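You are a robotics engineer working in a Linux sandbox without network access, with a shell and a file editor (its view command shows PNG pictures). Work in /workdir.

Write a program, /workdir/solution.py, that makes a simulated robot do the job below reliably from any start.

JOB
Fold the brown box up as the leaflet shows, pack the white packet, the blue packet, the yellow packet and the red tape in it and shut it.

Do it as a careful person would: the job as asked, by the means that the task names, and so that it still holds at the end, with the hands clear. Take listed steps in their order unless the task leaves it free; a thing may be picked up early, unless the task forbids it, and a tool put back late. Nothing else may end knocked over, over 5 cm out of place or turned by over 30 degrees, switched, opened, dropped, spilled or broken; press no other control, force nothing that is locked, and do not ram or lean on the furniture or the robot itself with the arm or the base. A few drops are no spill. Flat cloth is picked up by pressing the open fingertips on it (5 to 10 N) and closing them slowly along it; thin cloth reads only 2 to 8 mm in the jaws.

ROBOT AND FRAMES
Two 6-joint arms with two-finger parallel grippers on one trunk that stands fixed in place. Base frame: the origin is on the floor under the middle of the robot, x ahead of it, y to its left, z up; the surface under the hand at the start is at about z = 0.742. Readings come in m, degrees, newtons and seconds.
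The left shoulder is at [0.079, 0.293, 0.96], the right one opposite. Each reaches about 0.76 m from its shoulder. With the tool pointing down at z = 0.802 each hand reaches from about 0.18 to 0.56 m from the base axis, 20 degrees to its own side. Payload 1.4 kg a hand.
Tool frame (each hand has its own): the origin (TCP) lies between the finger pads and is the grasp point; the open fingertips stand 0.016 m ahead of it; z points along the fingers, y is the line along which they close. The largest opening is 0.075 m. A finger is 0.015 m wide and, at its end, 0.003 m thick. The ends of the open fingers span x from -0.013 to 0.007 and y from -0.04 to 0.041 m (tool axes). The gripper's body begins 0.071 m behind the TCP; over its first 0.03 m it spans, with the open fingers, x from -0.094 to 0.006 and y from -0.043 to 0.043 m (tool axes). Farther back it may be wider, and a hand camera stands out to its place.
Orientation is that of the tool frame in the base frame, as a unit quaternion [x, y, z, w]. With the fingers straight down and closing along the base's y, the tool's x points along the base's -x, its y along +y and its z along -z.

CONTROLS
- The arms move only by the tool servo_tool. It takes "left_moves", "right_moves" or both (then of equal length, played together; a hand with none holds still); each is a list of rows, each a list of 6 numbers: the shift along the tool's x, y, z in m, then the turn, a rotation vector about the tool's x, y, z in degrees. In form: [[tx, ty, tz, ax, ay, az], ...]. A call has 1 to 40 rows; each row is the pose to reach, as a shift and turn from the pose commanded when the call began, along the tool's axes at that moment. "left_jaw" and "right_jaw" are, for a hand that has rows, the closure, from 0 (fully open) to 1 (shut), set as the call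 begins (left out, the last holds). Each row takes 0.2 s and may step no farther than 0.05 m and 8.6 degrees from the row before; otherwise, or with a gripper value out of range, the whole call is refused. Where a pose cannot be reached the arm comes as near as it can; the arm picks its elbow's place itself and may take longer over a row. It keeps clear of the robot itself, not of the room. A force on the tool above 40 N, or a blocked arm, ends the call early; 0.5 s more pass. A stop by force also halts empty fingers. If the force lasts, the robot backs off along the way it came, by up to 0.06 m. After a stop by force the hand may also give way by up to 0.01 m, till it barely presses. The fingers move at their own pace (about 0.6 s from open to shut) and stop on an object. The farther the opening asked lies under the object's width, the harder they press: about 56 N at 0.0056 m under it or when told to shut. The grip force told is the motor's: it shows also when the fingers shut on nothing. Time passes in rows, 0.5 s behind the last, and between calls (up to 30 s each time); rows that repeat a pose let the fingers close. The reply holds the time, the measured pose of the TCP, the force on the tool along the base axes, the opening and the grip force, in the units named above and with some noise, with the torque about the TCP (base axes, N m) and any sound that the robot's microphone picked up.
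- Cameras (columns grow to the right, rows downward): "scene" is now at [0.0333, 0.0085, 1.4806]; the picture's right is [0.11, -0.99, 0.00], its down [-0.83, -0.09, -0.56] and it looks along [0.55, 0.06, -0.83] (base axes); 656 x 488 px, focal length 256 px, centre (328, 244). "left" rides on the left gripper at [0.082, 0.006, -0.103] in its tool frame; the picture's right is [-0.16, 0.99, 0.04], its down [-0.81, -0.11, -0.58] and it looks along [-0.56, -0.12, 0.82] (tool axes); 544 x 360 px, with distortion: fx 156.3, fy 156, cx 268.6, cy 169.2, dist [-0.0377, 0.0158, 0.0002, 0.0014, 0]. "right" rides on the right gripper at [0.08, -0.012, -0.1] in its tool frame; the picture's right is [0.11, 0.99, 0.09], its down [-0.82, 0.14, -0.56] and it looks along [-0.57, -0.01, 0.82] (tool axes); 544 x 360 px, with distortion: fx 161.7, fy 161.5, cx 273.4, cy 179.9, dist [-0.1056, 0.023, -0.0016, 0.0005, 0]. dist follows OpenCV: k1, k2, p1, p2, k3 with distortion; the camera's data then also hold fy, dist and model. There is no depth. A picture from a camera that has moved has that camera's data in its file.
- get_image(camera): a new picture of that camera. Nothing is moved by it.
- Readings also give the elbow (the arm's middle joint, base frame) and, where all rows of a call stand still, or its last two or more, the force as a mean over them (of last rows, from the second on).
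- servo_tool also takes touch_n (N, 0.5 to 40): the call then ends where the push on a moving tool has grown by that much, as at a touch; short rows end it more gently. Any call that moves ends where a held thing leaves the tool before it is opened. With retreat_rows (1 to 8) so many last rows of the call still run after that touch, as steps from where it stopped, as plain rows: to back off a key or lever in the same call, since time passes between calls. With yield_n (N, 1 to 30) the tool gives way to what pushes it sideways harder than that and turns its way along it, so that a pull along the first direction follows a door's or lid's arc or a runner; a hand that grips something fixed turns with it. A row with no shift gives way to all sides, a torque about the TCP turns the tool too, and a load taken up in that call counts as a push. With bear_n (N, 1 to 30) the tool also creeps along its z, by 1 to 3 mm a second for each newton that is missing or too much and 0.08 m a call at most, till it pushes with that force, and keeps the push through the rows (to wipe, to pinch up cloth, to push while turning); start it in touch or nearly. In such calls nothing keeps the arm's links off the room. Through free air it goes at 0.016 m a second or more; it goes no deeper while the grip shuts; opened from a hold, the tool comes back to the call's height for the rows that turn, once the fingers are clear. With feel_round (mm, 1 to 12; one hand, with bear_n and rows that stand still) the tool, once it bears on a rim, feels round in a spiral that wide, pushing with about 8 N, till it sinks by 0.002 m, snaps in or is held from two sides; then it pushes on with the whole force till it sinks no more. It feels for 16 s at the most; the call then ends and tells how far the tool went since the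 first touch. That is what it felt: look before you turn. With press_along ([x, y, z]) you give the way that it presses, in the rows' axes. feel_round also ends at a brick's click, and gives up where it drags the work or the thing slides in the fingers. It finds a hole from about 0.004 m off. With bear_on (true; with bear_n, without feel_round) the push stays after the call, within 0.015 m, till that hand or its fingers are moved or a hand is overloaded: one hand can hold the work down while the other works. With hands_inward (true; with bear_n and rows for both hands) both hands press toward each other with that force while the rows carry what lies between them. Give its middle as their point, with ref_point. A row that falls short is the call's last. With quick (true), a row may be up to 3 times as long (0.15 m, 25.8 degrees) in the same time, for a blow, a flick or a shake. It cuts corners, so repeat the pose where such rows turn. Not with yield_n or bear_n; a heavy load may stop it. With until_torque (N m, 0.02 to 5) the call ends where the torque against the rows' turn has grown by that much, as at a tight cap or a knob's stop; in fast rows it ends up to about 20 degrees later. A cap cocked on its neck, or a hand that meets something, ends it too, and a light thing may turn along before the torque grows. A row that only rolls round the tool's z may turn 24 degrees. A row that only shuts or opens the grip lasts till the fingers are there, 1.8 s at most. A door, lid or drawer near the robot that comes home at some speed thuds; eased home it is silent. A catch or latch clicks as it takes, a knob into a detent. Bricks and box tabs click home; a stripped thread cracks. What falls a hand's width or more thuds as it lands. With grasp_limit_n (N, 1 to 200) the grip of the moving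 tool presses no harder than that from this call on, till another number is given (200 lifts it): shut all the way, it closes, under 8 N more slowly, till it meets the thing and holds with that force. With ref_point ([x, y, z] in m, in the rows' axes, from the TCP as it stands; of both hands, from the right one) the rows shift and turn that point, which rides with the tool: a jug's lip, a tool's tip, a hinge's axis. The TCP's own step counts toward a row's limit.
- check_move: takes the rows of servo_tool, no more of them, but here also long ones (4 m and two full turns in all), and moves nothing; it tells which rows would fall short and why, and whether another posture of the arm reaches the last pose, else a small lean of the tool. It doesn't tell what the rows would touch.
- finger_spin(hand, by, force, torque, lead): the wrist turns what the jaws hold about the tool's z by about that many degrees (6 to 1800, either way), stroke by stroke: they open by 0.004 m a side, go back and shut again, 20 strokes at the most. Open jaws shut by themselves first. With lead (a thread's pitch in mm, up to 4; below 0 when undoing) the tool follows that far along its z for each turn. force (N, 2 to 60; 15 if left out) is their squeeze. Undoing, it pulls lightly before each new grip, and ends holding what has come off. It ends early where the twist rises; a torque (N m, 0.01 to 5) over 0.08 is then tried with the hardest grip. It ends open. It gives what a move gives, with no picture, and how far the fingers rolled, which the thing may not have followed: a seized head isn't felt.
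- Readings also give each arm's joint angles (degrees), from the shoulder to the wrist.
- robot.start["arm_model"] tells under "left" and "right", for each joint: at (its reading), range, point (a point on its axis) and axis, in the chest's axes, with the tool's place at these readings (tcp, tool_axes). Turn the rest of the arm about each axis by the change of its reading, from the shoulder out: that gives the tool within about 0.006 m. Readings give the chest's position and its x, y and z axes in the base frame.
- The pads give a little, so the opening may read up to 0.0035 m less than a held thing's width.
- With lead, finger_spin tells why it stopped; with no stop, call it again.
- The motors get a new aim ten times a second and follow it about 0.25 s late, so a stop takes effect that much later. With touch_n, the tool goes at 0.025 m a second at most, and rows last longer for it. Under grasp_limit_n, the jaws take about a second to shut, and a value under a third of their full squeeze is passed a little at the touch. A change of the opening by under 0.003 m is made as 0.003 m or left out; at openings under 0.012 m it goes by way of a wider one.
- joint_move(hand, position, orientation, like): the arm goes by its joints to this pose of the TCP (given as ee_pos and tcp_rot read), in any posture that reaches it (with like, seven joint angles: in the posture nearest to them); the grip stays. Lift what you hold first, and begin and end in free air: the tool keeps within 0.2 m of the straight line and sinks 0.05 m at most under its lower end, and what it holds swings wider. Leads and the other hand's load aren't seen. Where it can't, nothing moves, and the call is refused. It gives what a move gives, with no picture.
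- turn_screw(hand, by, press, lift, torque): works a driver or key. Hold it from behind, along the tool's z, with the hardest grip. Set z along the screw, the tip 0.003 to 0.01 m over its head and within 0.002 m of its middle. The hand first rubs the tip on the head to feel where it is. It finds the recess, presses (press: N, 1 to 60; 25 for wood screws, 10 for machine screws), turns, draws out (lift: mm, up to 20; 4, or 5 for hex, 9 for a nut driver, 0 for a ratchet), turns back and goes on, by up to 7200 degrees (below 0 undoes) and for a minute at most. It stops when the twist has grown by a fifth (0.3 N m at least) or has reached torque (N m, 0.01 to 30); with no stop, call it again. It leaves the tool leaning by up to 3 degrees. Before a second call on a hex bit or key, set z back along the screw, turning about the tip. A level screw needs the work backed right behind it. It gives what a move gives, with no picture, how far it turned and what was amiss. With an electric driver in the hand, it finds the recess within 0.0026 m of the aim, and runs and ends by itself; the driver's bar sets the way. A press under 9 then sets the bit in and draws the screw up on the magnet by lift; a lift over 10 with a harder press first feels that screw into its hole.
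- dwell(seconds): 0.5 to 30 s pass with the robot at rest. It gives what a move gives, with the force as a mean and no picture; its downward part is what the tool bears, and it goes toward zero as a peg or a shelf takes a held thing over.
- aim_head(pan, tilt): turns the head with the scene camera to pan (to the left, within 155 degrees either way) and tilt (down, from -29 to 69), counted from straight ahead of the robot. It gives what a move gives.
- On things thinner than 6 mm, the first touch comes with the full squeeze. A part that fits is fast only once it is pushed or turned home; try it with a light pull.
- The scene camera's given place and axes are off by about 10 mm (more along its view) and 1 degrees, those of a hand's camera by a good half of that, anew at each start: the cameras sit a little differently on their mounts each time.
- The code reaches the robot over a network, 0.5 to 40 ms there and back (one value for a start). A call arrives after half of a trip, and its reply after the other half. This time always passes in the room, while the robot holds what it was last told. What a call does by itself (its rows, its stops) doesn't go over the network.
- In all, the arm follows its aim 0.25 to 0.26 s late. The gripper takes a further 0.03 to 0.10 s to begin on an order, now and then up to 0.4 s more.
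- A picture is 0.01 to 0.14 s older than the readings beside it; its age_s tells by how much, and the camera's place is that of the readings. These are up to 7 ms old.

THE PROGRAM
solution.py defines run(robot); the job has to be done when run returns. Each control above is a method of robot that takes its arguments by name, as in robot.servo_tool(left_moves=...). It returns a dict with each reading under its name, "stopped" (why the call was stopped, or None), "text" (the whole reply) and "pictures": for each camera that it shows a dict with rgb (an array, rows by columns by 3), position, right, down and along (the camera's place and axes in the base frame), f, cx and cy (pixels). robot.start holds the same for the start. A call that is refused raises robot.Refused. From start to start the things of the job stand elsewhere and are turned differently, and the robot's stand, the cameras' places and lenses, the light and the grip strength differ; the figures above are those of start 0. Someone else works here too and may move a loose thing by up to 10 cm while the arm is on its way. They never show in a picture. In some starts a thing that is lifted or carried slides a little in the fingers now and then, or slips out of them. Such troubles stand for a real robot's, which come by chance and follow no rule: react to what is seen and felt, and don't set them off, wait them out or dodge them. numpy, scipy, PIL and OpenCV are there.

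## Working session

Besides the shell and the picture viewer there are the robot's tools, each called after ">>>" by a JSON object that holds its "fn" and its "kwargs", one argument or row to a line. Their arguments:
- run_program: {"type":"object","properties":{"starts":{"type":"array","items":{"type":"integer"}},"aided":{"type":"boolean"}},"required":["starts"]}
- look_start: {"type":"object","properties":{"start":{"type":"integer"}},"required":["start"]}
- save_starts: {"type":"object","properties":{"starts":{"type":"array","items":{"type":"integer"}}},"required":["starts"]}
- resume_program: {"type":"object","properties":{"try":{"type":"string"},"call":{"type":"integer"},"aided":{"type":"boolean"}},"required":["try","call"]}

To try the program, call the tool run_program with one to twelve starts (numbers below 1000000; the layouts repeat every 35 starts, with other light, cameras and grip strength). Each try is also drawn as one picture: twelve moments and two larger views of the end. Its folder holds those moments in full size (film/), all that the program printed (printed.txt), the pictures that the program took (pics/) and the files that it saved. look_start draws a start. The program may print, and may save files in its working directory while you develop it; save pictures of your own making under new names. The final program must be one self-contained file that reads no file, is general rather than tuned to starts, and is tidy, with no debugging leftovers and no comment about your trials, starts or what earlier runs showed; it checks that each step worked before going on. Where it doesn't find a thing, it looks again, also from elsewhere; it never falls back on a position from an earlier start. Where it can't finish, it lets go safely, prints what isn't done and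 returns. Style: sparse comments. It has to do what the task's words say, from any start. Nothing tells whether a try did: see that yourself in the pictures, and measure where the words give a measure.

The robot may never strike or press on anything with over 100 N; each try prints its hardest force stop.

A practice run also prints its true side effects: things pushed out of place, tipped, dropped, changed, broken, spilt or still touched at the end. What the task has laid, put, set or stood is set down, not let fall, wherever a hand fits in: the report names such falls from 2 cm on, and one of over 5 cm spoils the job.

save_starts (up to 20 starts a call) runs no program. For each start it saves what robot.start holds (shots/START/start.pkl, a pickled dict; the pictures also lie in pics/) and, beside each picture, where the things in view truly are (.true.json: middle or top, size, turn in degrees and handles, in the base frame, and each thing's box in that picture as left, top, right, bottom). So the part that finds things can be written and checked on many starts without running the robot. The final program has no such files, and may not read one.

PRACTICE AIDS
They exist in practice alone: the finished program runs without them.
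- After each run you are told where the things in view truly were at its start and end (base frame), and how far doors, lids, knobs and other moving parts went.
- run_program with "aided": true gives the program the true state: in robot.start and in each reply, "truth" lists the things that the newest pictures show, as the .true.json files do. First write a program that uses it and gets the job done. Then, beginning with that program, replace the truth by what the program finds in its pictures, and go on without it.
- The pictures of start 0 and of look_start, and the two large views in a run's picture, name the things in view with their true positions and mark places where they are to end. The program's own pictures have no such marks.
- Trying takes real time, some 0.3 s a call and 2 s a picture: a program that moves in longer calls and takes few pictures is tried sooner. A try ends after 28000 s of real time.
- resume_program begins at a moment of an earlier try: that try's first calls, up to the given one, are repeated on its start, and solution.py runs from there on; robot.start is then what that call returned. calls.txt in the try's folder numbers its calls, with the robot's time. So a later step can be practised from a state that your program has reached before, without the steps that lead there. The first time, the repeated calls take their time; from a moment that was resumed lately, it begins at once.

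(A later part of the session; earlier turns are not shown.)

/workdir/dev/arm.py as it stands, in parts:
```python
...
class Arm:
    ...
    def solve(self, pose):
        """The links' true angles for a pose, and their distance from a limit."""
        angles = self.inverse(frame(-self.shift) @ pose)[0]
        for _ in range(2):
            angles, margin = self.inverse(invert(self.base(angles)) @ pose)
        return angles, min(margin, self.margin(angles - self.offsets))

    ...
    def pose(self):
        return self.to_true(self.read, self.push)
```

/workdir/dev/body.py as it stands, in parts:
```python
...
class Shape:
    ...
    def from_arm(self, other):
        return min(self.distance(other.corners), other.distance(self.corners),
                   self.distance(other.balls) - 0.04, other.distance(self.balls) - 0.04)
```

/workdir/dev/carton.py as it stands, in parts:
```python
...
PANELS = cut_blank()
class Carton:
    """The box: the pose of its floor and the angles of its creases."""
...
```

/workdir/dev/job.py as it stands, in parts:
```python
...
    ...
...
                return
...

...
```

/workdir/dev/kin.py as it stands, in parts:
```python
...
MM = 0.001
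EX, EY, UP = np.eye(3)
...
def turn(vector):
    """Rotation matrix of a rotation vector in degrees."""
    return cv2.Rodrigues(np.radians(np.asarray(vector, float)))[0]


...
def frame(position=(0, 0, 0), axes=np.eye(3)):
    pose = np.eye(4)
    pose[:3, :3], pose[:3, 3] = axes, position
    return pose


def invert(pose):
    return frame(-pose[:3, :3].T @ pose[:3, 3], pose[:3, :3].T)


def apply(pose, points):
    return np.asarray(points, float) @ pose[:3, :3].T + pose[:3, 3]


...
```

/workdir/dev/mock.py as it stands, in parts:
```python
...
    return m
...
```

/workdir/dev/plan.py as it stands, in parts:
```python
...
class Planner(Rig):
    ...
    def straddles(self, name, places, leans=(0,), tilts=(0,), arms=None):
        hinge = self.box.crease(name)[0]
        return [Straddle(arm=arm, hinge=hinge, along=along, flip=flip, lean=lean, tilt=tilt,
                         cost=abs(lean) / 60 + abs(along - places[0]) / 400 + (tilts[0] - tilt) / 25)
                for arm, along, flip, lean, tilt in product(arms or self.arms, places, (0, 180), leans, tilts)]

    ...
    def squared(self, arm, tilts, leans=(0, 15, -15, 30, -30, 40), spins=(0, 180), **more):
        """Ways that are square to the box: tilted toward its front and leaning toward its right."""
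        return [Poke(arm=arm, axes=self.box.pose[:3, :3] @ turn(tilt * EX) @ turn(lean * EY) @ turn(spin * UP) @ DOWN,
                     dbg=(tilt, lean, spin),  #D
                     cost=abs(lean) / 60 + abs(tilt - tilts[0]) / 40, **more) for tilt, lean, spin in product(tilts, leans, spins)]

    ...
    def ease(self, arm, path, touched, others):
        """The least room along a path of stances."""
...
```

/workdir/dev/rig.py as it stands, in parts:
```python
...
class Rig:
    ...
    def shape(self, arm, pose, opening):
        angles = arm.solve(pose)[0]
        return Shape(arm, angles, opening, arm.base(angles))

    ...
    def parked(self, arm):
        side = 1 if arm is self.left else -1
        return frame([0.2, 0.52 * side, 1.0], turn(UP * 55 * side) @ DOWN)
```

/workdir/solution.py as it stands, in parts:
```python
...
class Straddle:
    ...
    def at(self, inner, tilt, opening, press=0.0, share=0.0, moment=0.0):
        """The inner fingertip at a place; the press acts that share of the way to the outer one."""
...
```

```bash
                return way.around(box, "flap", 18).but(push=box.frames["lid"][:3, :3] @ [0, force, force / 4])

            start, end = way.around(self.box, "flap", 18, 24), grip(way.tilt)
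            return [start.backed(0.04), start, way.around(self.box, "flap", 18),
                    *(grip(bend, 4) for bend in np.linspace(self.box.angles["back wall"], way.tilt, 7)[1:]),
                    end, end.but(opening=0.03), end.but(opening=0.03).backed(0.04)]

        def push(way, total):
            stance = way.against(bent(total), "lid", (way.along, np.interp(total, (10, 25, 50, 80), (175, 165, 160, 70))), palm=True)
            return stance.shifted(max(0, self.table[2, 3] + 0.004 + 0.0075 * abs(way.axes[2, 0]) - stance.pose[2, 3]) * UP)

        def shove(way):
            start = push(way, 3).shifted(0.022 * self.box.pose[:3, 1])
            return [start.backed(0.06), start] + [push(way, total) for total in (3, 25, 50, 80, 105, 130)] + [push(way, 50).backed(0.05)]

        pulls = self.straddles("flap", (0, 30, -30), (0, -15, 15, -30, 30), (60, 50, 42), [self.right])
        puller = first(self.ranked(pulls, pull, family("lid")), "the flap")
        shoves = [way for along in (0, 40) for way in self.squared(self.right, (-40, -34), along=along)]
        pusher = first(self.ranked(shoves, shove, family("back wall")), "the lid")
        pin = first(self.pins(puller, list(product((0, 35), (-45, -25, -60))), 16, puller.path[3:-3:2] + pusher.path[-3:-1]), "the box's floor")
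        yield puller, pusher, pin

        arm = self.right
        self.park(pin.arm)
        self.travel(arm, puller.path[0])
        self.land(pin.arm, pin.path[0], pin.path[-1])
        self.go(arm, puller.path[1])
        self.go(arm, puller.path[2], wait=3); self.say('pinch', arm)
        self.go(arm, *puller.path[3:-3], speed=0.05)
        self.robot.dwell(seconds=7); self.say('drawn', arm)
        for stance in puller.path[-3:]:
            self.go(arm, stance, wait=1)
        self.box = bent(25)
        self.travel(arm, pusher.path[0])
        self.go(arm, *pusher.path[1:3], speed=0.04); self.say('under', arm)
        self.go(arm, *[push(pusher, total) for total in range(5, 131, 5)])
        self.robot.dwell(seconds=7); self.say('held', arm)
        self.go(arm, *[push(pusher, total) for total in range(125, 45, -5)], pusher.path[-1])
        self.box = self.box.bent({"back wall": 43, "lid": 16})
        self.leave(pin.arm, pin.path[0])
        self.park(arm)
        self.watch(pin.arm, {"back wall": 43, "lid": 16})

    def shut(self):
        """One hand pushes the lid over; the other is first a stop before the box, then tucks the flap in."""
        def bent(total, flap=55):
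            wall = np.interp(total, (0, 64, 125), (0, 45, 90))
            return self.box.bent({"back wall": wall, "lid": total - wall, "flap": flap})

        def push(way, total, force=0.0):
            reach = np.interp(total, (50, 80, 150), (160, 66, 60)) if total < 150 else 52 / sind(total - 90)
            return way.against(bent(total), "lid", (way.along, reach), force, True, 0.066)

        def tuck(way, total, flap):
            box, upward = bent(total, flap), way.axes[:, 1] * np.sign(way.axes[2, 1])
            return Stance(frame(apply(box.frames["flap"], [way.along * MM, 0.361, -0.0015]) + upward * 0.0375, way.axes), 0.075, box=box)

        def pushes(way):
            return [push(way, start).backed(0.05), *(push(way, total, 2) for total in (start, 80, 110, 140, 167)),
                    push(way, 180, 12), push(way, 180).backed(0.05)]

        def stops(way):
            stance = way.at(apply(self.box.pose, [way.along * MM, -0.102, -0.002]), 8)
            return [stance.backed(0.07).but(box=bent(140)), stance.but(box=bent(140))]

        def tucks(way):
            return [tuck(way, 152, 50).backed(0.02), tuck(way, 154, 55), tuck(way, 159, 92), tuck(way, 167.5, 101)]

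        start = min(self.box.angles["back wall"] + self.box.angles["lid"] - 14, 100)
        touched = set(SIZES) | family("back wall")
        lid, stop, flap = first(((lid, stop, flap) for along in (0, 25)
                                 for lid in self.ranked(self.squared(self.right, (-36,), (0, 8, -8), along=along), pushes, touched)
                                 for flap in islice(self.ranked(self.squared(self.left, (25, 32, 40), (0, 10, -10), along=along), tucks, touched | FRONT, lid.path[4:6]), 1)
                                 for stop in self.ranked(self.squared(self.left, (35, 42, 28), along=along), stops, touched | FRONT | {"floor"}, lid.path[4:5])),
                                "the lid")
        yield lid, stop, flap

        def both(upper, lower):
            force = self.left.push + 0.8 * self.left.lack()
            force[2] = np.clip(force[2], -2, 1)
            self.move({self.right: [(upper.pose, upper.push - force * [1, 1, 0, 0, 0, 0])], self.left: [(lower.pose, force)]}, speed=0.03, wait=1); self.say('both', self.left)

        self.park(self.right)
        self.land(self.left, *stop.path)
        self.travel(self.right, lid.path[0])
        self.go(self.right, *[push(lid, total, np.interp(total, (78, 135), (0, 2))) for total in np.linspace(start, 140, 20)], speed=0.06); self.say('round', self.right)
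        self.leave(self.left, stop.path[0])
        self.watch(self.left, {"back wall": 90, "lid": 50})
        self.go(self.right, *[push(lid, total, 2) for total in (145, 150, 156)], speed=0.04); self.say('lid', self.right)
        self.box = bent(156)
        self.travel(self.left, tuck(flap, 152, 50).backed(0.02))
        self.go(self.left, tuck(flap, 154, 55))
        for angle in (58, 64, 70, 76, 82, 88, 92, 92):
            both(push(lid, 154), tuck(flap, 159, angle))
        for total in (162, 165, 167.5):
            both(push(lid, total - 3), tuck(flap, total, 92))
        for angle in (95, 98, 101, 104, 107):
            both(push(lid, 165), tuck(flap, 167.5, angle))
        both(push(lid, 169, 5), tuck(flap, 168, angle))
        away = tuck(flap, 168, angle).shifted(0.005 * UP - 0.008 * self.box.pose[:3, 1])
        self.go(self.left, away, away.backed(0.05), speed=0.04); self.say('away', self.left)
        self.go(self.right, *[push(lid, total, 5) for total in (174, 177, 180)], push(lid, 180, 12), speed=0.03, wait=10); self.say('press', self.right)
        self.go(self.right, push(lid, 180), push(lid, 180).shifted(0.004 * (UP + self.box.pose[:3, 1])), push(lid, 180).backed(0.05), speed=0.02)
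        self.box = bent(180, 90)
        self.park(self.right)
        self.watch(self.left, {"back wall": 90, "lid": 90, "flap": 90})
E
cat > pack.py <<'E'
from fold import *

# ---------------------------------------------------------------- moving things

HANDY = np.array([0.42, -0.02])  # where both arms get at the box best
INSIDE = np.array([[-70, -68], [70, 76]])  # mm of the floor that the wings and the flap leave free


class Packer(Folder):
    def free(self, thing, more=np.zeros((0, 3))):
        """The room around a thing on the table."""
        others = np.vstack([self.clutter({thing.name}), self.box.cloud(), self.leaflet, more])
        return min(cdist(thing.cloud[::3, :2], others[:, :2]).min(), self.on_table(thing.cloud))

    def packed(self, thing):
        local = apply(invert(self.box.pose), thing.cloud)[:, :2] / MM
        return np.all(local > INSIDE[0] - 9) and np.all(local < INSIDE[1] + 9)

    def slots(self, thing):
        """Places for a thing in the free quarters of the box, with their costs."""
        others, places = self.clutter({thing.name}), []
        for corner, spin in product(corners(*INSIDE.T, [0])[:, :2], range(0, 360, 30 if thing.round else 90)):
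            half = np.sign(corner) * np.roll(thing.size[:2], spin // 90) / 2
            inner, outer = INSIDE.mean(0) + half + 3 * np.sign(corner), corner - half
            for shares in product((0.6, 0), repeat=2):
                pose = self.box.pose @ frame(np.r_[inner + shares * (outer - inner), CARD / 2] * MM, turn(spin * UP))
                if cdist(thing.moved(pose @ invert(thing.pose)).cloud, others).min() > 0.005:
                    places.append((-0.3 * sum(shares), pose))
        return places

    def spots(self, thing, swept=np.zeros((0, 3))):
        """Free places for a thing on the table, with their costs."""
        arm = min(self.arms, key=lambda arm: np.linalg.norm(arm.points[0] - self.box.pose[:3, 3]) - 0.06 * (arm is self.left))
        disc, places = Thing(thing.name, np.eye(4), (72, 72, 20)), []
        for place in corners(np.arange(0.05, 0.5, 0.025), np.arange(0.36, -0.37, -0.025), [0]):
            pose = self.table @ frame(place)
            if self.free(disc.moved(pose), swept) > 0.01:
                cost = max(np.linalg.norm((pose[:3, 3] - arm.points[0])[:2]), 0.42) - place[1] / 2
                places.append((10 * cost, pose))
        places = sorted(places, key=lambda entry: entry[0])[:16]
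        return [(cost, pose @ frame(axes=turn(spin * UP))) for cost, pose in places for spin in range(0, 360, 30)]

    def carries(self, thing, places):
        """Ways to take a thing by two of its sides and set it down at one of the places."""
        def take(grip):
            stance = grip.at(thing.pose[:3, 3] + 0.004 * UP, opening=min(grip.width + grip.play, 0.075))
            stance = stance.shifted(grip.axes[:, 2] * [1, 1, 0] * grip.ahead)
            return [stance.shifted(0.045 * UP), stance, stance.but(opening=grip.width).shifted(lift)]

        def put(way):
            end = grip.path[1].but(pose=way.motion @ grip.path[1].pose, opening=grip.width + 0.007)
            over = [grip.path[2].but(pose=blend(grip.path[2].pose, end.shifted(lift).pose, share)) for share in (0, 0.25, 0.5, 0.75, 1)]
            return [*over, end.shifted(lift / 2), end]

        lift, grips = (self.box.pose[2, 3] + 0.068 - thing.pose[2, 3]) * UP, []
        for arm, spin, lean, play in product(self.arms, range(0, 360, 30 if thing.round else 90), (0, 14, 24, 34, 44), (0.024, 0.011)):
            width = thing.size[1 - spin // 90 % 2] * MM
            grips.append(Poke(arm=arm, axes=thing.pose[:3, :3] @ turn(spin * UP) @ turn(-lean * EY) @ DOWN, width=width, play=play,
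                              dbg=(spin, lean),  #D
                              ahead=0.005 if lean < 40 else -0.012, cost=lean / 60 + 10 * width - 50 * play))
        for grip in islice(self.ranked(grips, take, {thing.name, "floor"}), 14):
            ways = [Poke(arm=grip.arm, grip=grip, motion=pose @ invert(thing.pose), cost=cost) for cost, pose in places]
            yield from islice(self.ranked(ways, put, {thing.name, "floor"}), 3)

    def carry(self, name, places):
        """Takes a thing to one of the places that a function gives for it."""
        way = first(self.carries(self.things[name], places(self.things[name])), "the " + name)
        yield way, way.grip

        arm = way.arm
        self.park(self.other(arm))
        self.travel(arm, way.grip.path[0])
        before = self.things[name].pose
        self.watch_thing(arm, name)
        motion = self.things[name].pose @ invert(before)
        if np.any(np.greater(gap(before, self.things[name].pose), (0.007, 10))):
            return
        above, start, raised = (stance.but(pose=motion @ stance.pose) for stance in way.grip.path)
        self.go(arm, above, start.shifted(0.024 * UP))
        self.settle(arm, arm.goal)
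        self.go(arm, start.but(pose=frame(-0.024 * UP) @ arm.goal), speed=0.04, wait=1); self.say('down', arm)
        if arm.pose[2, 3] > start.pose[2, 3] + 0.008:
            raise Failed(f"the fingers came down on the {name}")
        self.go(arm, start, jaws={arm: 0}, grasp_limit_n=10, wait=6); self.say('grip', arm)
        for leg in ([raised], way.path[1:-2], [way.path[-1].shifted(-0.002 * UP)]):
            if abs(arm.opening - way.grip.width) > 0.006:
                raise Failed(f"the {name} is not in the fingers")
            self.go(arm, *leg, jaws=None, speed=0.06, wait=1); self.say('leg', arm)
        self.go(arm, way.path[-1], grasp_limit_n=200, wait=2)
        self.go(arm, way.path[-3].but(opening=way.path[-1].opening), speed=0.06)
        self.things[name] = self.things[name].moved(way.motion @ invert(motion))
        self.watch_thing(arm, name)

    def slide(self, name):
        """Draws a thing that is too far off to be gripped nearer with a fingertip."""
        def path(way):
            stance = way.at(way.place, 0 if thing.round else 4)
            end = stance.but(pose=frame(way.shift) @ stance.pose, push=stance.push[:3] - 0.5 * stance.push[2] * unit(way.shift))
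            return [stance.shifted(0.03 * UP), stance, end, end.shifted(0.03 * UP)]

        thing, ways = self.things[name], []
        for arm, swerve, length in product(self.arms, (0, -25, 25, -50, 50), (0.09, 0.05)):
            shift = turn(swerve * UP) @ unit((arm.points[0] - thing.pose[:3, 3]) * [1, 1, 0]) * length
            if min(self.free(thing.moved(frame(shift * share))) for share in (0.25, 0.5, 0.75, 1)) > min(self.free(thing) - 0.002, 0.008):
                place = thing.pose[:3, 3] + (thing.size[2] - 8 * thing.round) * MM * UP + 0.004 * unit(shift)
                for way in self.pokes(place, (35, 45, 55, 62, 68), (0, -90, 90), arms=[arm]):
                    way.shift, way.cost = shift, way.cost + abs(swerve) / 60 - 10 * length
                    ways.append(way)
        way = first(self.ranked(ways, path, {name}), "the " + name)
        yield way

        self.park(self.other(way.arm))
        self.land(way.arm, *way.path[:2]); self.say('on', way.arm)
        self.go(way.arm, way.path[2], speed=0.03); self.say('slid', way.arm)
        self.leave(way.arm, way.path[3])
        self.things[name] = thing.moved(frame(way.shift))
        self.watch_thing(way.arm, name)

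    def awkwardness(self, pose):
        return np.linalg.norm(pose[:2, 3] - HANDY) + 0.002 * gap(pose, frame(axes=turn(180 * UP)))[1]

    def courses(self):
        """Courses on which the box could slide elsewhere, handiest end first, each with what it sweeps and the things in its way."""
        start, found = self.box.pose, []
        shape = apply(invert(start), self.box.cloud()[::3])
        middles = np.array([thing.pose[:2, 3] for thing in self.things.values()])
        wanted = np.minimum(cdist(middles, apply(start, shape)[:, :2]).min(1) - 0.003, 0.06)
        front = apply(invert(self.table), self.leaflet)[:, 0].min()
        for x, y, yaw in product(np.arange(0.1, 0.25, 0.02), np.arange(-0.04, 0.29, 0.03), range(-24, 33, 8)):
            end = self.table @ frame([x, y, CARD / 2 * MM], turn((180 + yaw) * UP))
            local = apply(invert(self.table) @ end, shape)
            if local[:, 0].max() > front - 0.02 or local[:, 1].max() > TABLE[2, 1] * MM:
                continue
            distance, angle = gap(start, end)
            legs = 2 * int(np.ceil(max(0.0045 * angle - distance - 0.015, 0) / 0.06))
            course = [frame(-0.03 * (k % 2 and legs > 0) * self.table[:3, 1]) @ blend(start, end, k / max(legs, 2)) for k in range(max(legs, 2) + 1)]
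            swept = np.vstack([apply(pose, shape) for pose in course])
            blocking = [name for name, near in zip(self.things, cdist(middles, swept[:, :2]).min(1) < wanted) if near]
            found.append((self.awkwardness(end) + distance / 4 + 0.08 * len(blocking), course, swept, blocking))
        return [entry[1:] for entry in sorted(found, key=lambda entry: entry[0])]

    def drag(self, course):
        """Slides the box with the open fingertips on its floor. It turns with them only while it also moves along."""
        def path(way):
            start = way.at(way.place, 12, 0.07)
            stances = [start.backed(0.08), start]
            for before, pose in zip(course, course[1:]):
                motion, push = pose @ invert(self.box.pose), start.push[:3] + 3 * unit((pose - before)[:3, 3])
                stances += [stances[-1].but(push=push), Stance(motion @ start.pose, 0.07, push, self.box.moved(motion))]
            return stances + [stances[-1].but(push=start.push), stances[-1].backed(0.08)]

        ways = [way for spot in ((0, 0), (0, -35), (0, 35), (35, 0))
                for way in self.pokes(apply(self.box.pose, np.r_[spot, CARD / 2] * MM), (0, 15, 28, 40), (0,))]
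        way = first(self.ranked(ways, path, {"floor"}), "the box's floor")
        yield way

        self.park(self.other(way.arm))
        self.land(way.arm, *way.path[:2])
        self.go(way.arm, *way.path[2:-1], speed=0.04); self.say('dragged', way.arm)
        self.leave(way.arm, way.path[-1])
        self.box = way.path[-1].box
        self.watch(way.arm, {})
E
cat > job.py <<'E'
from pack import *

# ---------------------------------------------------------------- the job


class Job(Packer):
    def possible(self, moves, pose, without=()):
        """Whether the moves would have roomy ways with the box at a pose."""
        kept = self.box, self.things
        self.box, self.demand = Carton(pose, self.box.angles), 0.3
        self.things = {name: thing for name, thing in self.things.items() if name not in without}
        try:
            for move, *arguments in moves:
                next(move(*arguments))
            return True
        except NoWay:
            return False
        finally:
            (self.box, self.things), self.demand = kept, 0.0

    def act(self, move, *arguments):
        for ways in move(*arguments):
            self.planned(move, arguments, ways)  #D
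            pass

    def do(self, *move, then=()):
        """Makes a move; first brings the box to where it and the later ones can be made."""
        for _ in range(6):
            try:
                for later, *arguments in then:
                    next(later(*arguments))
                return self.act(*move)
            except NoWay as lack:
                log('  no way', lack, WHYS); WHYS.clear()  #D
                for course, swept, blocking in self.courses():
                    if self.possible([move, *then], course[-1], blocking):
                        break
                else:
                    raise lack
            log('  course', six(course[-1])[[0, 1, 5]], blocking)  #D
            if blocking:
                self.act(self.carry, blocking[0], lambda thing: self.spots(thing, swept))
            else:
                self.act(self.drag, course)
        raise Failed("the box doesn't get to a place where it can be worked on")

    def centre(self):
        """Slides the box to a handier place, if there is one."""
        for course, _, blocking in self.courses():
            if not blocking and self.awkwardness(course[-1]) < self.awkwardness(self.box.pose) - 0.04:
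                if self.possible([(self.drag, course)], self.box.pose):
                    return self.act(self.drag, course)

    def crease(self, name, enough, held):
        for _ in range(10):
            if self.box.crease(name)[2] >= enough:
                return
            self.do(self.fold_ear if "ear" in name else self.stroke, name, held)
        raise Failed(f"the {name} doesn't stay folded")

    def pack(self):
        for _ in range(20):
            loose = [name for name, thing in self.things.items() if not self.packed(thing)]
            if not loose:
                return
            moves = [(self.carry, name, self.slots) for name in loose] + [(self.carry, name, self.spots) for name in loose]
            for move in moves + [(self.slide, name) for name in loose]:
                try:
                    self.act(*move)
                    break
                except NoWay:
                    pass
            else:
                raise NoWay(f"no hand gets at the {loose[0]}")
        raise Failed("the things don't get into the box")

    def work(self):
        self.centre()
        for side in ("left", "right"):
            self.crease(side + " side", 79, 138)
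        for ear in ("left front", "right front", "left back", "right back"):
            self.crease(ear + " ear", 80, 150)
        self.crease("inner wall", 36, 75)
        self.do(self.raise_front)
        self.do(self.roll_front)
        self.do(self.lock_front, 0)
        self.centre()
        for side in ("left", "right"):
            self.crease(side + " wing", 87, 155)
        self.crease("flap", 45, 97)
        self.do(self.raise_back, then=[(self.shut,)])
        self.pack()
        self.act(self.shut)
E
cat > dbg.py <<'E'
from job import *
import pickle, os, re, time
np.set_printoptions(precision=1, suppress=True, linewidth=220)
SHORT={'right side':'Rs','left side':'Ls','right front ear':'RFe','left front ear':'LFe','right back ear':'RBe','left back ear':'LBe','front wall':'fw','wall top':'top','inner wall':'in','back wall':'bw','lid':'lid','right wing':'Rw','left wing':'Lw','flap':'flap'}
def pname(t): return t['name'][10:].replace('lid ','')
class Spy:
    def __init__(self, robot, calls=0):
        self.r, self.calls, self.start, self.Refused, self.truth = robot, calls, robot.start, robot.Refused, robot.start.get('truth')
        self.known={t['name']:t for t in self.truth or []}; self.age={}
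    def __getattr__(self, name):
        def call(**k):
            self.calls += 1
            reply = getattr(self.r, name)(**k)
            self.truth = reply.get('truth'); self.time=reply.get('time_s',0)
            self.known.update({t['name']:t for t in self.truth or []}); self.age.update({t['name']:self.calls for t in self.truth or []})
            extra = [l[:150] for l in reply['text'].split('\n') if not re.match(r'(left|right)(_| joints)|time_s|chest|head|taken|stops so far|stopped in', l)]
            if extra or reply['stopped']: log('  #', self.calls, name, (reply['stopped'] or '')[:120], extra)
            return reply
        return call
    def moved(self,*a): pass
    def state(self):
        out = []
        for t in self.truth or []:
            if t['name'] == 'brown box': out.insert(0, "box%.0f,%.0f/%.0f"%(*np.array(t['centre'][:2])*1000,t['yaw'])+('/T%.0f'%t['tilt'] if t['tilt']>1 else ''))
            elif pname(t) in SHORT and 'now' in t: out.append(f"{SHORT[pname(t)]}={t['now']:.0f}")
            elif t['name'] in SIZES: out.append(t['name'][0].upper()+"=%.0f,%.0f,%.0f/%.0f"%(*np.array(t['centre'])*1000,t['yaw'])+('/T%.0f'%t['tilt'] if t.get('tilt',0)>2 else ''))
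        return ' '.join(out[:1] + sorted(o for o in out[1:]))
def state_of(rig):
    d={k: v for k, v in rig.__dict__.items() if k not in ('arms','left','right','robot','views')}
    d['box']=(rig.box.pose,rig.box.angles); d['things']={n:(t.pose,t.size) for n,t in rig.things.items()}
    return rig.robot.calls,d,[dict(a.__dict__) for a in rig.arms],rig.robot.known
def save(rig, name=None):
    os.makedirs('st',exist_ok=True); pickle.dump(state_of(rig), open(f'st/{name or rig.robot.calls}.pkl', 'wb'))
def load(cls, robot, path):
    calls, d, arms, known = pickle.load(open('/workdir/runs/' + path.replace('/','/st/') + '.pkl', 'rb'))
    rig = cls.__new__(cls); rig.__dict__.update(d); rig.arms = []
    if robot: rig.robot = Spy(robot, calls); rig.robot.known={**known,**rig.robot.known}
    for a in arms:
        arm = Arm.__new__(Arm); arm.__dict__.update(a); rig.arms.append(arm)
    rig.left, rig.right = rig.arms
    rig.box=Carton(*rig.box); rig.things={n:Thing(n,*v) for n,v in rig.things.items()}
    return rig
LAST=set()
def tell(rig, what, *arms):
    global LAST
    B = invert(rig.box.pose); f=lambda v:','.join(f'{x:.0f}' for x in v)
    now=[w for w in rig.robot.state().replace('=-0','=0').split()]
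    new=[w for w in now if w not in LAST and not (w.endswith('=0') and not any(l.startswith(w[:-1]) for l in LAST))]
    LAST={l for l in LAST if '=' in l and not any(l.split('=')[0]==w.split('=')[0] for w in now)}|set(now)
    log(f'  {rig.robot.calls} {what}:', *[f"{a.name[0]} {f(apply(B, a.pose[:3,3])*1000)} e{f(B[:3,:3]@(a.pose-a.goal)[:3,3]*1000)} F{f(B[:3,:3]@a.force)}"+(f" o{a.opening*1000:.1f}" if a.opening>.0005 else '') for a in arms], '|', *new)
def true_box(rig):
    angles=dict(rig.box.angles); pose=rig.box.pose
    for t in rig.robot.known.values():
        if pname(t) in angles and 'now' in t: angles[pname(t)]=t['now']
        if t['name']=='brown box': pose=rig.off@frame([*t['centre'][:2],pose[2,3]],turn(UP*t['yaw']))
    return Carton(pose,angles)
def true_thing(rig,name,like=None):
    t=rig.robot.known[name]; P=rig.off@frame([*t['centre'][:2],rig.table[2,3]],turn(UP*t['yaw']))
    if like is not None:
        P=min((P@frame(axes=turn(UP*a)) for a in (range(360) if 'tape' in name else (0,180))),key=lambda p:gap(p,like)[1]); P[2,3]=like[2,3]
    return Thing(name,P)
def describe(w):
    return w.arm.name[0]+str(tuple(round(float(x)) for x in (*getattr(w,'dbg',()),*(getattr(w,k) for k in ('along','flip','lean','tilt') if hasattr(w,k))))).replace(' ','')+'%.1f'%w.ease
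class Dev(Job):
    quiet=()
    def say(self,w,way):
        if w in self.quiet: return
        if isinstance(way,Arm): return tell(self,w,way)
        a=way.arm; f=apply(invert(way.hinge)@a.pose,[[0,a.opening/2,0],[0,-a.opening/2,0]])[:,1:]*1000
        tell(self,w+" "+','.join('%.0f'%x for x in f[np.argsort(f[:,0])].ravel()),a)
    def planned(self,move,args,ways):
        WHYS.clear()
        if self.robot.calls: save(self)
        log(f'{self.robot.calls} {move.__name__}',*[a if isinstance(a,(str,int,float)) else getattr(a,'__name__','') for a in args],*map(describe,ways if isinstance(ways,tuple) else [ways]),*([six(args[0][-1])[[0,1,5]]] if move.__name__=='drag' else []))
def pack_view(v): return dict(rgb=cv2.imencode('.png',v.rgb.astype(np.uint8))[1],focal=v.focal,centre=v.centre,dist=v.dist,given=v.given,pose=v.pose,arm=v.arm and v.arm.name,angles=v.angles,hidden=np.packbits(v.hidden))
def unpack_view(d):
    v=View.__new__(View); v.__dict__.update(d); v.rgb=(v.rgb if v.rgb.ndim==3 else cv2.imdecode(v.rgb,1)).astype(np.float32); v.hidden=np.unpackbits(v.hidden).reshape(v.rgb.shape[:2]); return v
E
python3 - <<'E'
t=open('watch.py').read()
a=t.index("        box, score = search_blank"); b=t.index("        for arm in self.arms:\n            for pose in")
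t=t[:a]+'''        warmth = 15 * (views[0].rgb[..., 0] - views[0].rgb[..., 2]) / (views[0].rgb.sum(2) + 30)
        box, score = seek(views[0], warmth, OUTLINE, frame([0.45, 0, 0.7435], turn(180 * UP)), (300, 480, 180))
        self.box = Carton(box)
        self.find_table(views[0])
'''+t[b:]
t=t.replace("""        self.box, self.table = Carton(box), box[2, 3] - CARD / 2 * MM
""","""        self.box = Carton(box)
        self.find_table(views[0])
""")
t=t.replace('''    def survey(self):''','''    def find_table(self, view):
        near = self.box.pose @ frame([-0.22, 0.08, -CARD / 2 * MM], turn(180 * UP))
        leaflet, score = seek(view, 5 * np.log(view.rgb.min(2) + 10), LEAFLET, near, (150, 280, 39), STAND)
        table, _ = seek(view, 3 * np.log(view.rgb.sum(2) + 30), TABLE, leaflet @ frame([-0.355, 0, 0]), (30, 30, 3))
        log('table %.2f %.2f' % (score, _), six(table), six(invert(table) @ leaflet))  #D
        self.furnish(table, leaflet)

    def furnish(self, table, leaflet):
        """Sets up what the arms keep clear of: the leaflet and whatever may stand beyond the table's ends."""
        self.table = table
        self.leaflet = apply(leaflet @ STAND, corners(np.linspace(-210, 210, 29), np.linspace(0, 307, 21), [0]) * MM)
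        beyond = corners(range(-150, 500, 20), [sign * y for sign in (1, -1) for y in (435, 455, 480, 505, 540, 580)], [0])
        beyond[:, 2] = np.clip(np.abs(beyond[:, 1]) - 425, 15, 80)
        self.beyond = apply(table, beyond * MM)

    def survey(self):''')
t=t.replace("""        self.robot.aim_head(pan=-15, tilt=60)
""","""        self.robot.aim_head(pan=-15, tilt=60)
        self.things = {}
""")
open('watch.py','w').write(t)
E
cat > mock.py <<'E'
from dbg import *
import sys, kin, traceback
class Fake:
    calls=0; Refused=KeyError
    def __init__(s,st): s.start=st
    def dwell(s,**k): pass
class Mock(Dev):
    def say(s,*a): pass
    def send(s,rows,jaws=None,**o):
        for a,r in rows.items():
            a.aim=r[-1]; a.read=a.forward(a.motors(a.goal)[0])
            if jaws and a in jaws: a.opening=jaws[a] or (o.get('grasp_limit_n')==10)*s.width
        return dict(stopped=None)
    def planned(s,m,a,w):
        Dev.planned(s,m,a,w)
        if m.__name__=='carry': s.width=w[1].width
    def jump(s,a,p): a.goal=a.aim=p; a.read=a.forward(a.motors(p)[0])
    def watch(s,arm,angles): s.box=s.box.bent(angles)
    def watch_thing(s,arm,name): pass
    def insist(s,arm,st,most,**o): s.go(arm,st)
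def setup(n):
    L=pickle.load(open('/workdir/dev/layouts.pkl','rb'))[n]
    m=Mock(Fake(pickle.load(open(f'/workdir/shots/{n}/start.pkl','rb')))); m.width=0
    m.box=Carton(L['b']@frame([0,0,.0015])); m.furnish(L['t'],L['t']@frame([.355,0,0]))
    m.things={k:Thing(k,frame([*t['centre'][:2],L['z']],turn(UP*t['yaw']))) for k,t in L['T'].items() if k in SIZES}
    for a in m.arms: m.jump(a,m.parked(a))
    return m
if __name__=='__main__':
  for n in map(int,sys.argv[1:]):
    os.makedirs(f'/tmp/mock/{n}',exist_ok=True); os.chdir(f'/tmp/mock/{n}'); open('log.txt','w'); t0=time.time()
    m=setup(n); res='ok'
    try: m.work()
    except Failed as e: res=f'FAILED {e} {WHYS}'
    T=open('log.txt').read()
    print(n,'%.0fs'%(time.time()-t0),'drags',T.count('0 drag'),'carries',T.count('0 carry'),'slides',T.count('0 slide'),'lacks',T.count('lacks'),res,flush=True)
E
time python3 mock.py 21; cat /tmp/mock/21/log.txt
```

```text
21 32s drags 0 carries 0 slides 0 lacks 0 FAILED no hand gets at the inner wall {'reach': 9721, 'things3': 3297, 'things1': 99, 'virtual': 665, 'things0': 18}
0 stroke left side 138 r(22,180,0,30)1.0
0 stroke left side 138 r(22,180,0,30)1.0
0 stroke left side 138 r(0,180,0,30)0.7
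0 stroke right side 138 r(22,0,0,30)1.0
0 stroke right side 138 r(0,0,0,30)1.0
0 stroke right side 138 r(0,0,0,30)0.7
0 fold_ear left front ear 150 l(15,90,0)1.0 r(15,0,0)1.0
0 fold_ear right front ear 150 l(0,90,0)0.9 r(15,0,0)1.0
0 fold_ear left back ear 150 r(15,-90,0)1.0 l(15,0,0)1.0
0 fold_ear right back ear 150 r(15,45,0)0.8 l(15,0,0)1.0
  no way no hand gets at the inner wall {'things3': 9, 'reach': 44, 'things0': 4, 'things1': 3}
real	0m32.962s
user	0m32.849s
sys	0m0.040s
```

```bash
cd /workdir/dev; export OMP_NUM_THREADS=1
python3 - <<'E'
t=open('job.py').read()
t=t.replace('''        self.crease("inner wall", 36, 75)
''','')
t=t.replace('''        for ear in (''','''        self.crease("inner wall", 36, 75)
        for ear in (''')
open('job.py','w').write(t)
E
time python3 mock.py 21; tail -n +7 /tmp/mock/21/log.txt
```

```text
21 123s drags 0 carries 0 slides 0 lacks 0 FAILED no hand gets at the front wall {'things12': 906, 'reach': 14903, 'things6': 354, 'things7': 344, 'touched12': 665, 'things11': 474, 'things8': 600, 'touched3': 226, 'touched2': 338, 'plate0': 853, 'plate6': 38, 'things0': 1028, 'plate8': 13, 'plate2': 16, 'plate1': 34, 'plate7': 6, 'plate10': 12, 'plate4': 34, 'plate5': 52, 'leaflet1': 2, 'plate9': 14, 'plate11': 17, 'plate12': 22, 'plate3': 21, 'leaflet0': 4, 'things1': 2, 'touched1': 22}
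0 stroke inner wall 75 l(-22,0,0,30)1.0
0 stroke inner wall 75 l(-22,0,0,30)1.0
0 fold_ear left front ear 150 l(15,90,0)1.0 r(15,0,0)1.0
0 fold_ear right front ear 150 l(0,90,0)0.9 r(15,0,0)1.0
0 fold_ear left back ear 150 r(15,-90,0)1.0 l(15,45,0)1.0
0 fold_ear right back ear 150 r(15,45,0)0.8 l(15,0,0)1.0
0 raise_front l(-30,0,0,0)1.0 r(15,0,0)1.0
  no way no hand gets at the front wall {'things': 9, 'reach': 925, 'plate': 1, 'touched12': 3, 'touched13': 3, 'plate5': 1, 'arm0': 318, 'touched3': 1, 'touched2': 1, 'virtual': 8}
real	2m3.011s
user	2m2.928s
sys	0m0.068s
```

```bash
cd /workdir/dev; export OMP_NUM_THREADS=1; grep -h -A3 choose ../runs/054_start21/log.txt | head -8 | cut -c1-150; head -2 ../runs/047_start21/log.txt | cut -c1-150
cat > t1.py <<'E'
from mock import *
m=setup(21); m.things={}
A={k:88 for k in PANELS if 'ear' in k or 'side' in k}
m.box=Carton(frame([.42,-.04,m.box.pose[2,3]],turn(180*UP)),{**A,**STANDING})
for w in m.straddles("front wall", (-45,-62,45,62), (0, -15, 15, -30, 30), arms=[m.left]):
    s=w.at((-9,12),0,10); e=m.ease(m.left,[s],FRONT,[m.shape(m.right,m.parked(m.right),0)]); why=m.why
    if e<0:
        if why!='reach': print(w.along,w.flip,w.lean,why)
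        continue
    sh=m.shape(m.left,s.pose,.01); out=[]
    for p in [way for along in (55,70) for way in m.squared(m.right,(0,-12,-22,12),(0,15,30,40,-15,-30,-40),spins=(90,-90),along=along*np.sign(w.along))]:
        P=frame(apply(m.box.pose,np.array([p.along,-92,56])*MM),p.axes)
        if m.right.solve(P)[1]>3: out.append((round(1000*sh.from_arm(m.shape(m.right,P,0))),int(p.along),p.dbg))
    print(w.along,w.flip,w.lean,'%.1f'%e,sorted(out)[::-1][:5])
E
python3 t1.py; python3 -m cProfile -s tottime t1.py | head -50 | tail -32 | cut -c1-140 | head -22
```

```text
  choose {'arm': 2} 2.07 ('right', [('lean', 0), ('roll', 60), ('bank', 20), ('x', -70)])
[[-19.7  95.2  23.5]
 [ 93.5  25.4 -24.8]
 [-29.6  17.1 -94. ]]
  choose {'reach': 9, 'things': 4, 'touched': 1} 0.58 ('left', [('along', -35), ('flip', 0), ('lean', -30)])
  choose {'things': 1, 'arm': 2} -1.00 ('right', [('lean', 15), ('roll', 0), ('bank', 0)])
-45 0 0 things0
-45 0 -15 things0
-45 0 15 touched0
-45 0 -30 touched0
-62 0 0 things0
-62 0 -15 things0
-62 0 15 touched0
-62 0 -30 touched0
45 0 0 things0
45 0 -15 things0
45 0 -30 things0
62 0 -15 0.0 [(19, 70, (0, 40, -90)), (18, 70, (12, 40, -90)), (16, 70, (-12, 40, -90)), (14, 70, (-22, 40, -90)), (10, 70, (12, 30, -90))]
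62 0 -30 touched0
      505    0.031    0.000    0.031    0.000 {built-in method marshal.loads}
    91/88    0.031    0.000    0.033    0.000 {built-in method _imp.create_dynamic}
       52    0.023    0.000    0.023    0.000 {built-in method builtins.compile}
      693    0.017    0.000    0.041    0.000 arm.py:48(inverse)
    91/71    0.015    0.000    0.044    0.001 {built-in method _imp.exec_dynamic}
     2356    0.011    0.000    0.011    0.000 {Rodrigues}
     5518    0.008    0.000    0.008    0.000 {method 'reduce' of 'numpy.ufunc' objects}
      505    0.007    0.000    0.039    0.000 <frozen importlib._bootstrap_external>:779(_compile_bytecode)
  729/691    0.007    0.000    0.024    0.000 {built-in method builtins.__build_class__}
  693/109    0.006    0.000    0.017    0.000 _parser.py:511(_parse)
      241    0.006    0.000    0.006    0.000 {built-in method builtins.eval}
     1013    0.006    0.000    0.006    0.000 {method 'read' of '_io.BufferedReader' objects}
70056/68746    0.006    0.000    0.006    0.000 {built-in method builtins.len}
     2629    0.005    0.000    0.009    0.000 _linalg.py:2623(norm)
     1026    0.005    0.000    0.005    0.000 {built-in method _io.open_code}
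     2688    0.005    0.000    0.005    0.000 {built-in method posix.stat}
     2000    0.005    0.000    0.005    0.000 kin.py:63(apply)
     1072    0.005    0.000    0.019    0.000 <frozen importlib._bootstrap_external>:1621(find_spec)
 1280/109    0.005    0.000    0.011    0.000 _compiler.py:37(_compile)
    42370    0.005    0.000    0.005    0.000 {built-in method builtins.isinstance}
      134    0.004    0.000    0.008    0.000 inspect.py:900(cleandoc)
       38    0.004    0.000    0.007    0.000 __init__.py:358(namedtuple)
```

```bash
cd /workdir/dev; export OMP_NUM_THREADS=1; sed -i "s/\[s\],FRONT,/[s],FRONT|{'left front ear','right front ear'},/; s/(-45,-62,45,62)/(-30,-45,-62,-72,45,62)/" t1.py; cat >> t1.py <<'E'
w=m.straddles("front wall",(-45,),(-15,),arms=[m.left])[0]; print(invert(m.box.pose)@w.at((-9,12),0,10).pose*100)
E
python3 t1.py
```

```text
-30 0 0 0.8 [(-29, -55, (12, 40, -90)), (-29, -70, (12, 40, -90)), (-36, -55, (12, 30, -90)), (-46, -70, (0, 40, -90)), (-48, -55, (0, 40, -90))]
-30 0 -15 0.4 [(-13, -55, (-22, 0, -90)), (-34, -70, (-12, 15, -90)), (-39, -70, (-22, 15, -90)), (-42, -55, (0, 40, -90)), (-45, -55, (-12, 15, -90))]
-30 0 15 touched0
-30 0 -30 touched0
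-45 0 0 0.8 [(-29, -55, (12, 40, -90)), (-37, -70, (12, 40, -90)), (-37, -70, (0, 40, -90)), (-46, -55, (0, 40, -90)), (-47, -55, (12, 30, -90))]
-45 0 -15 0.4 [(-8, -55, (-22, 0, -90)), (-22, -70, (-12, 15, -90)), (-24, -70, (-22, 15, -90)), (-34, -55, (-12, 15, -90)), (-38, -55, (-22, 15, -90))]
-45 0 15 touched0
-45 0 -30 touched0
-62 0 0 0.8 [(-30, -55, (-22, 0, -90)), (-35, -55, (0, 40, -90)), (-39, -55, (12, 40, -90)), (-39, -70, (0, 40, -90)), (-45, -70, (12, 40, -90))]
-62 0 -15 0.4 [(4, -55, (-22, 0, -90)), (-6, -70, (-12, 15, -90)), (-8, -70, (-22, 15, -90)), (-19, -55, (-12, 15, -90)), (-21, -55, (-22, 15, -90))]
-62 0 15 touched0
-62 0 -30 touched0
-72 0 0 0.8 [(-20, -55, (-22, 0, -90)), (-39, -55, (0, 40, -90)), (-39, -70, (12, 40, -90)), (-40, -70, (-12, 15, -90)), (-42, -70, (0, 40, -90))]
-72 0 -15 0.1 [(12, -55, (-22, 0, -90)), (4, -70, (-12, 15, -90)), (2, -70, (-22, 15, -90)), (-10, -55, (-12, 15, -90)), (-12, -55, (-22, 15, -90))]
-72 0 15 touched0
-72 0 -30 things0
45 0 0 0.8 [(33, 70, (-12, 40, -90)), (31, 70, (-22, 40, -90)), (18, 55, (-12, 40, -90)), (17, 55, (-22, 40, -90)), (16, 70, (0, 40, -90))]
45 0 -15 0.5 [(5, 70, (12, 40, -90)), (3, 70, (0, 40, -90)), (2, 70, (-22, 40, -90)), (1, 70, (-12, 40, -90)), (-2, 70, (-12, 15, -90))]
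45 0 -30 touched0
62 0 -15 0.5 [(19, 70, (0, 40, -90)), (18, 70, (12, 40, -90)), (16, 70, (-12, 40, -90)), (14, 70, (-22, 40, -90)), (10, 70, (12, 30, -90))]
62 0 -30 touched0
[[  96.6    0.   -25.9    4.5]
 [   0.  -100.     0.    -9.3]
 [ -25.9    0.   -96.6    1.4]
 [   0.     0.     0.   100. ]]
```

```bash
cd /workdir/dev; export OMP_NUM_THREADS=1; cat > t1.py <<'E'
from mock import *
m=setup(21); m.things={}; m.leaflet+=[1,0,0]
A={k:88 for k in PANELS if 'ear' in k or 'side' in k}
T=FRONT|{'left front ear','right front ear'}
for xy in ((.42,-.04),(.48,-.1),(.45,-.2)):
  print(xy)
  m.box=Carton(frame([*xy,m.box.pose[2,3]],turn(180*UP)),{**A,**STANDING})
  for w in m.straddles("front wall", (-30,-45,-62), (0, -15, -25), arms=[m.left]):
    s=w.at((-9,18),0,10); e=m.ease(m.left,[s],T,[m.shape(m.right,m.parked(m.right),0)]); why=m.why
    if e<0:
        if why!='reach': print(w.along,w.flip,w.lean,why)
        continue
    s=w.at((-38,38),-30,46)
    sh=m.shape(m.left,s.pose,s.opening); out=[]
    for p in [way for along in (25,45,65) for way in m.squared(m.right,(-12,-22,-30),(0,12,24,-12),spins=(-90,-65,-45,45),along=-along)]:
        P=frame(apply(m.box.pose,np.array([p.along,-92,56])*MM),p.axes)
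        if m.right.solve(P)[1]>3: out.append((round(1000*sh.from_arm(m.shape(m.right,P,0))),int(p.along),p.dbg))
    print(w.along,w.flip,w.lean,'%.1f'%e,sorted(out)[::-1][:4],sum(o[0]>28 for o in out))
print(m.box.pose[:3,:3].T@m.squared(m.right,(0,),(0,),(-45,))[0].axes)
E
python3 t1.py
```

```text
(0.42, -0.04)
-30 0 0 1.0 [(-16, -45, (-30, -12, -65)), (-16, -65, (-30, 0, -90)), (-17, -25, (-30, -12, -45)), (-17, -45, (-30, -12, -45))] 0
-30 0 -15 1.0 [(-9, -65, (-30, -12, -45)), (-11, -25, (-30, -12, -45)), (-11, -65, (-30, 0, -90)), (-12, -45, (-30, -12, -45))] 0
-30 0 -25 0.7 [(2, -65, (-30, 0, -90)), (-5, -65, (-30, -12, -45)), (-8, -25, (-30, -12, -90)), (-8, -45, (-30, -12, -45))] 0
-45 0 0 1.0 [(-10, -65, (-30, -12, -45)), (-11, -65, (-30, 0, -90)), (-12, -45, (-30, -12, -65)), (-12, -65, (-30, 0, -65))] 0
-45 0 -15 1.0 [(0, -65, (-30, 0, -90)), (-5, -65, (-30, -12, -45)), (-11, -25, (-30, -12, -45)), (-11, -25, (-30, -12, -90))] 0
-45 0 -25 0.7 [(14, -65, (-30, 0, -90)), (3, -25, (-30, -12, -90)), (2, -65, (-30, -12, -45)), (1, -45, (-30, -12, -65))] 0
-62 0 0 1.0 [(-6, -65, (-30, -12, -45)), (-9, -45, (-30, -12, -65)), (-9, -65, (-30, 0, -65)), (-10, -65, (-30, 0, -45))] 0
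-62 0 -15 1.0 [(13, -65, (-30, 0, -90)), (3, -65, (-30, -12, -45)), (-1, -25, (-30, -12, -90)), (-3, -45, (-22, 0, -90))] 0
-62 0 -25 0.7 [(27, -65, (-30, 0, -90)), (15, -25, (-30, -12, -90)), (13, -65, (-30, -12, -45)), (11, -45, (-30, 0, -90))] 0
(0.48, -0.1)
-30 0 -15 1.0 [(-11, -25, (-30, -12, -45)), (-13, -45, (-30, 0, -45)), (-14, -65, (-22, 0, -45)), (-16, -65, (-30, 0, -45))] 0
-30 0 -25 0.7 [(-11, -25, (-30, 0, -45)), (-11, -25, (-30, -12, -65)), (-11, -45, (-30, 0, -90)), (-13, -25, (-30, -12, -45))] 0
-45 0 0 0.8 [(-12, -65, (-30, 0, -65)), (-17, -25, (-30, -12, -45)), (-17, -25, (-30, -12, -65)), (-18, -25, (-30, 0, -45))] 0
-45 0 -15 1.0 [(-11, -25, (-30, -12, -45)), (-13, -45, (-30, 0, -90)), (-13, -65, (-30, 0, -45)), (-14, -45, (-22, 0, -45))] 0
-45 0 -25 0.7 [(-1, -45, (-30, 0, -90)), (-5, -65, (-30, 12, -90)), (-6, -65, (-30, 0, -65)), (-8, -65, (-22, 12, -90))] 0
-62 0 0 1.0 [(-9, -65, (-30, 0, -65)), (-10, -65, (-30, 0, -45)), (-12, -45, (-30, 0, -90)), (-13, -45, (-30, 0, -65))] 0
-62 0 -15 1.0 [(-3, -45, (-30, 0, -90)), (-5, -65, (-30, 12, -90)), (-7, -65, (-30, 0, -65)), (-8, -65, (-22, 12, -90))] 0
-62 0 -25 0.7 [(11, -45, (-30, 0, -90)), (10, -65, (-30, 12, -90)), (9, -65, (-22, 12, -90)), (8, -65, (-12, 12, -90))] 0
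(0.45, -0.2)
-30 0 -25 0.7 [(21, -65, (-30, -12, -90)), (6, -45, (-30, -12, -90)), (5, -65, (-30, -12, -65)), (2, -45, (-22, -12, -90))] 0
-45 0 -15 0.8 [(18, -65, (-30, -12, -90)), (3, -45, (-30, -12, -90)), (0, -45, (-22, -12, -90)), (0, -65, (-22, 0, -90))] 0
-45 0 -25 0.7 [(31, -65, (-30, -12, -90)), (17, -45, (-30, -12, -90)), (14, -65, (-30, 0, -90)), (12, -45, (-22, -12, -90))] 1
-62 0 -15 1.0 [(33, -65, (-30, -12, -90)), (15, -45, (-22, -12, -90)), (15, -45, (-30, -12, -90)), (14, -65, (-30, 0, -90))] 1
-62 0 -25 0.7 [(46, -65, (-30, -12, -90)), (29, -45, (-30, -12, -90)), (28, -45, (-22, -12, -90)), (27, -65, (-12, 0, -90))] 2
[[-0.7  0.7  0. ]
 [ 0.7  0.7  0. ]
 [ 0.   0.  -1. ]]
```

```bash
cd /workdir/dev; export OMP_NUM_THREADS=1; cat > t1.py <<'E'
from mock import *
m=setup(21); m.things={}; m.leaflet+=[1,0,0]
A={k:88 for k in PANELS if 'ear' in k or 'side' in k}
T=FRONT|{'left front ear','right front ear'}
for xy in ((.42,-.04),(.48,-.1)):
  print(xy)
  m.box=Carton(frame([*xy,m.box.pose[2,3]],turn(180*UP)),{**A,**STANDING})
  for w in m.straddles("front wall", (-30,-55), (0, -20), (-30,-42), arms=[m.left]):
    if w.flip: continue
    s=w.at((-38,38),-30,46) if w.tilt==-30 else w.at((-38,44),-42,52)
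    sh=m.shape(m.left,s.pose,s.opening); res=[]
    for spin in (-115,-135,-155,180):
      for tilt in (-12,-22,-32):
        out=[-99]
        for p in [way for along in (25,45,65) for way in m.squared(m.right,(tilt,),(0,12,24,-12),spins=(spin,),along=-along)]:
            P=frame(apply(m.box.pose,np.array([p.along,-92,56])*MM),p.axes)
            if m.right.solve(P)[1]>3: out.append(round(1000*sh.from_arm(m.shape(m.right,P,0))))
        res.append(max(out))
    print(w.along,w.lean,w.tilt,*np.reshape(res,(4,3)))
E
python3 t1.py
```

```text
(0.42, -0.04)
-30 0 -30 [-30 -28 -16] [-34 -13  -8] [-17  -8  -7] [-16  -8  -3]
-30 0 -42 [-22 -13  -3] [-15  -7   3] [-9 -5  6] [-6 -4  6]
-30 -20 -30 [-14  -9  11] [-17  -8  14] [-14  -6  12] [-6  7 24]
-30 -20 -42 [-8  5 26] [-8  9 30] [-4 10 30] [ 9 13 27]
-55 0 -30 [-24 -19   6] [-23 -10   8] [-15  -8   9] [-6  1 18]
-55 0 -42 [-16  -6  18] [-11   2  19] [-7  2 16] [ 2  8 21]
-55 -20 -30 [-2  6 24] [-8  4 19] [-2 15 26] [-5 22 32]
-55 -20 -42 [ 3 19 38] [-1 14 39] [ 1 15 33] [11 29 44]
(0.48, -0.1)
-30 0 -30 [-41 -30 -16] [-32 -13 -11] [-20  -8  -8] [-17  -8  -7]
-30 0 -42 [-22 -15  -5] [-15  -7  -1] [-9 -5  2] [-6 -4  4]
-30 -20 -30 [-19 -14   1] [-17  -8   3] [-14  -6   5] [-10   7  11]
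-30 -20 -42 [-15   3  14] [-13   9  20] [-7 10 23] [-2 12 21]
-55 0 -30 [-26 -21 -10] [-21 -10  -3] [-16  -8   2] [-17   1   4]
-55 0 -42 [-22  -5   6] [-12   2  10] [-7  2  9] [-6  8 11]
-55 -20 -30 [-8  0 13] [-9  4  9] [-4 15 16] [-5  7 16]
-55 -20 -42 [-6 12 28] [-7 14 26] [ 1 15 27] [11 21 30]
```

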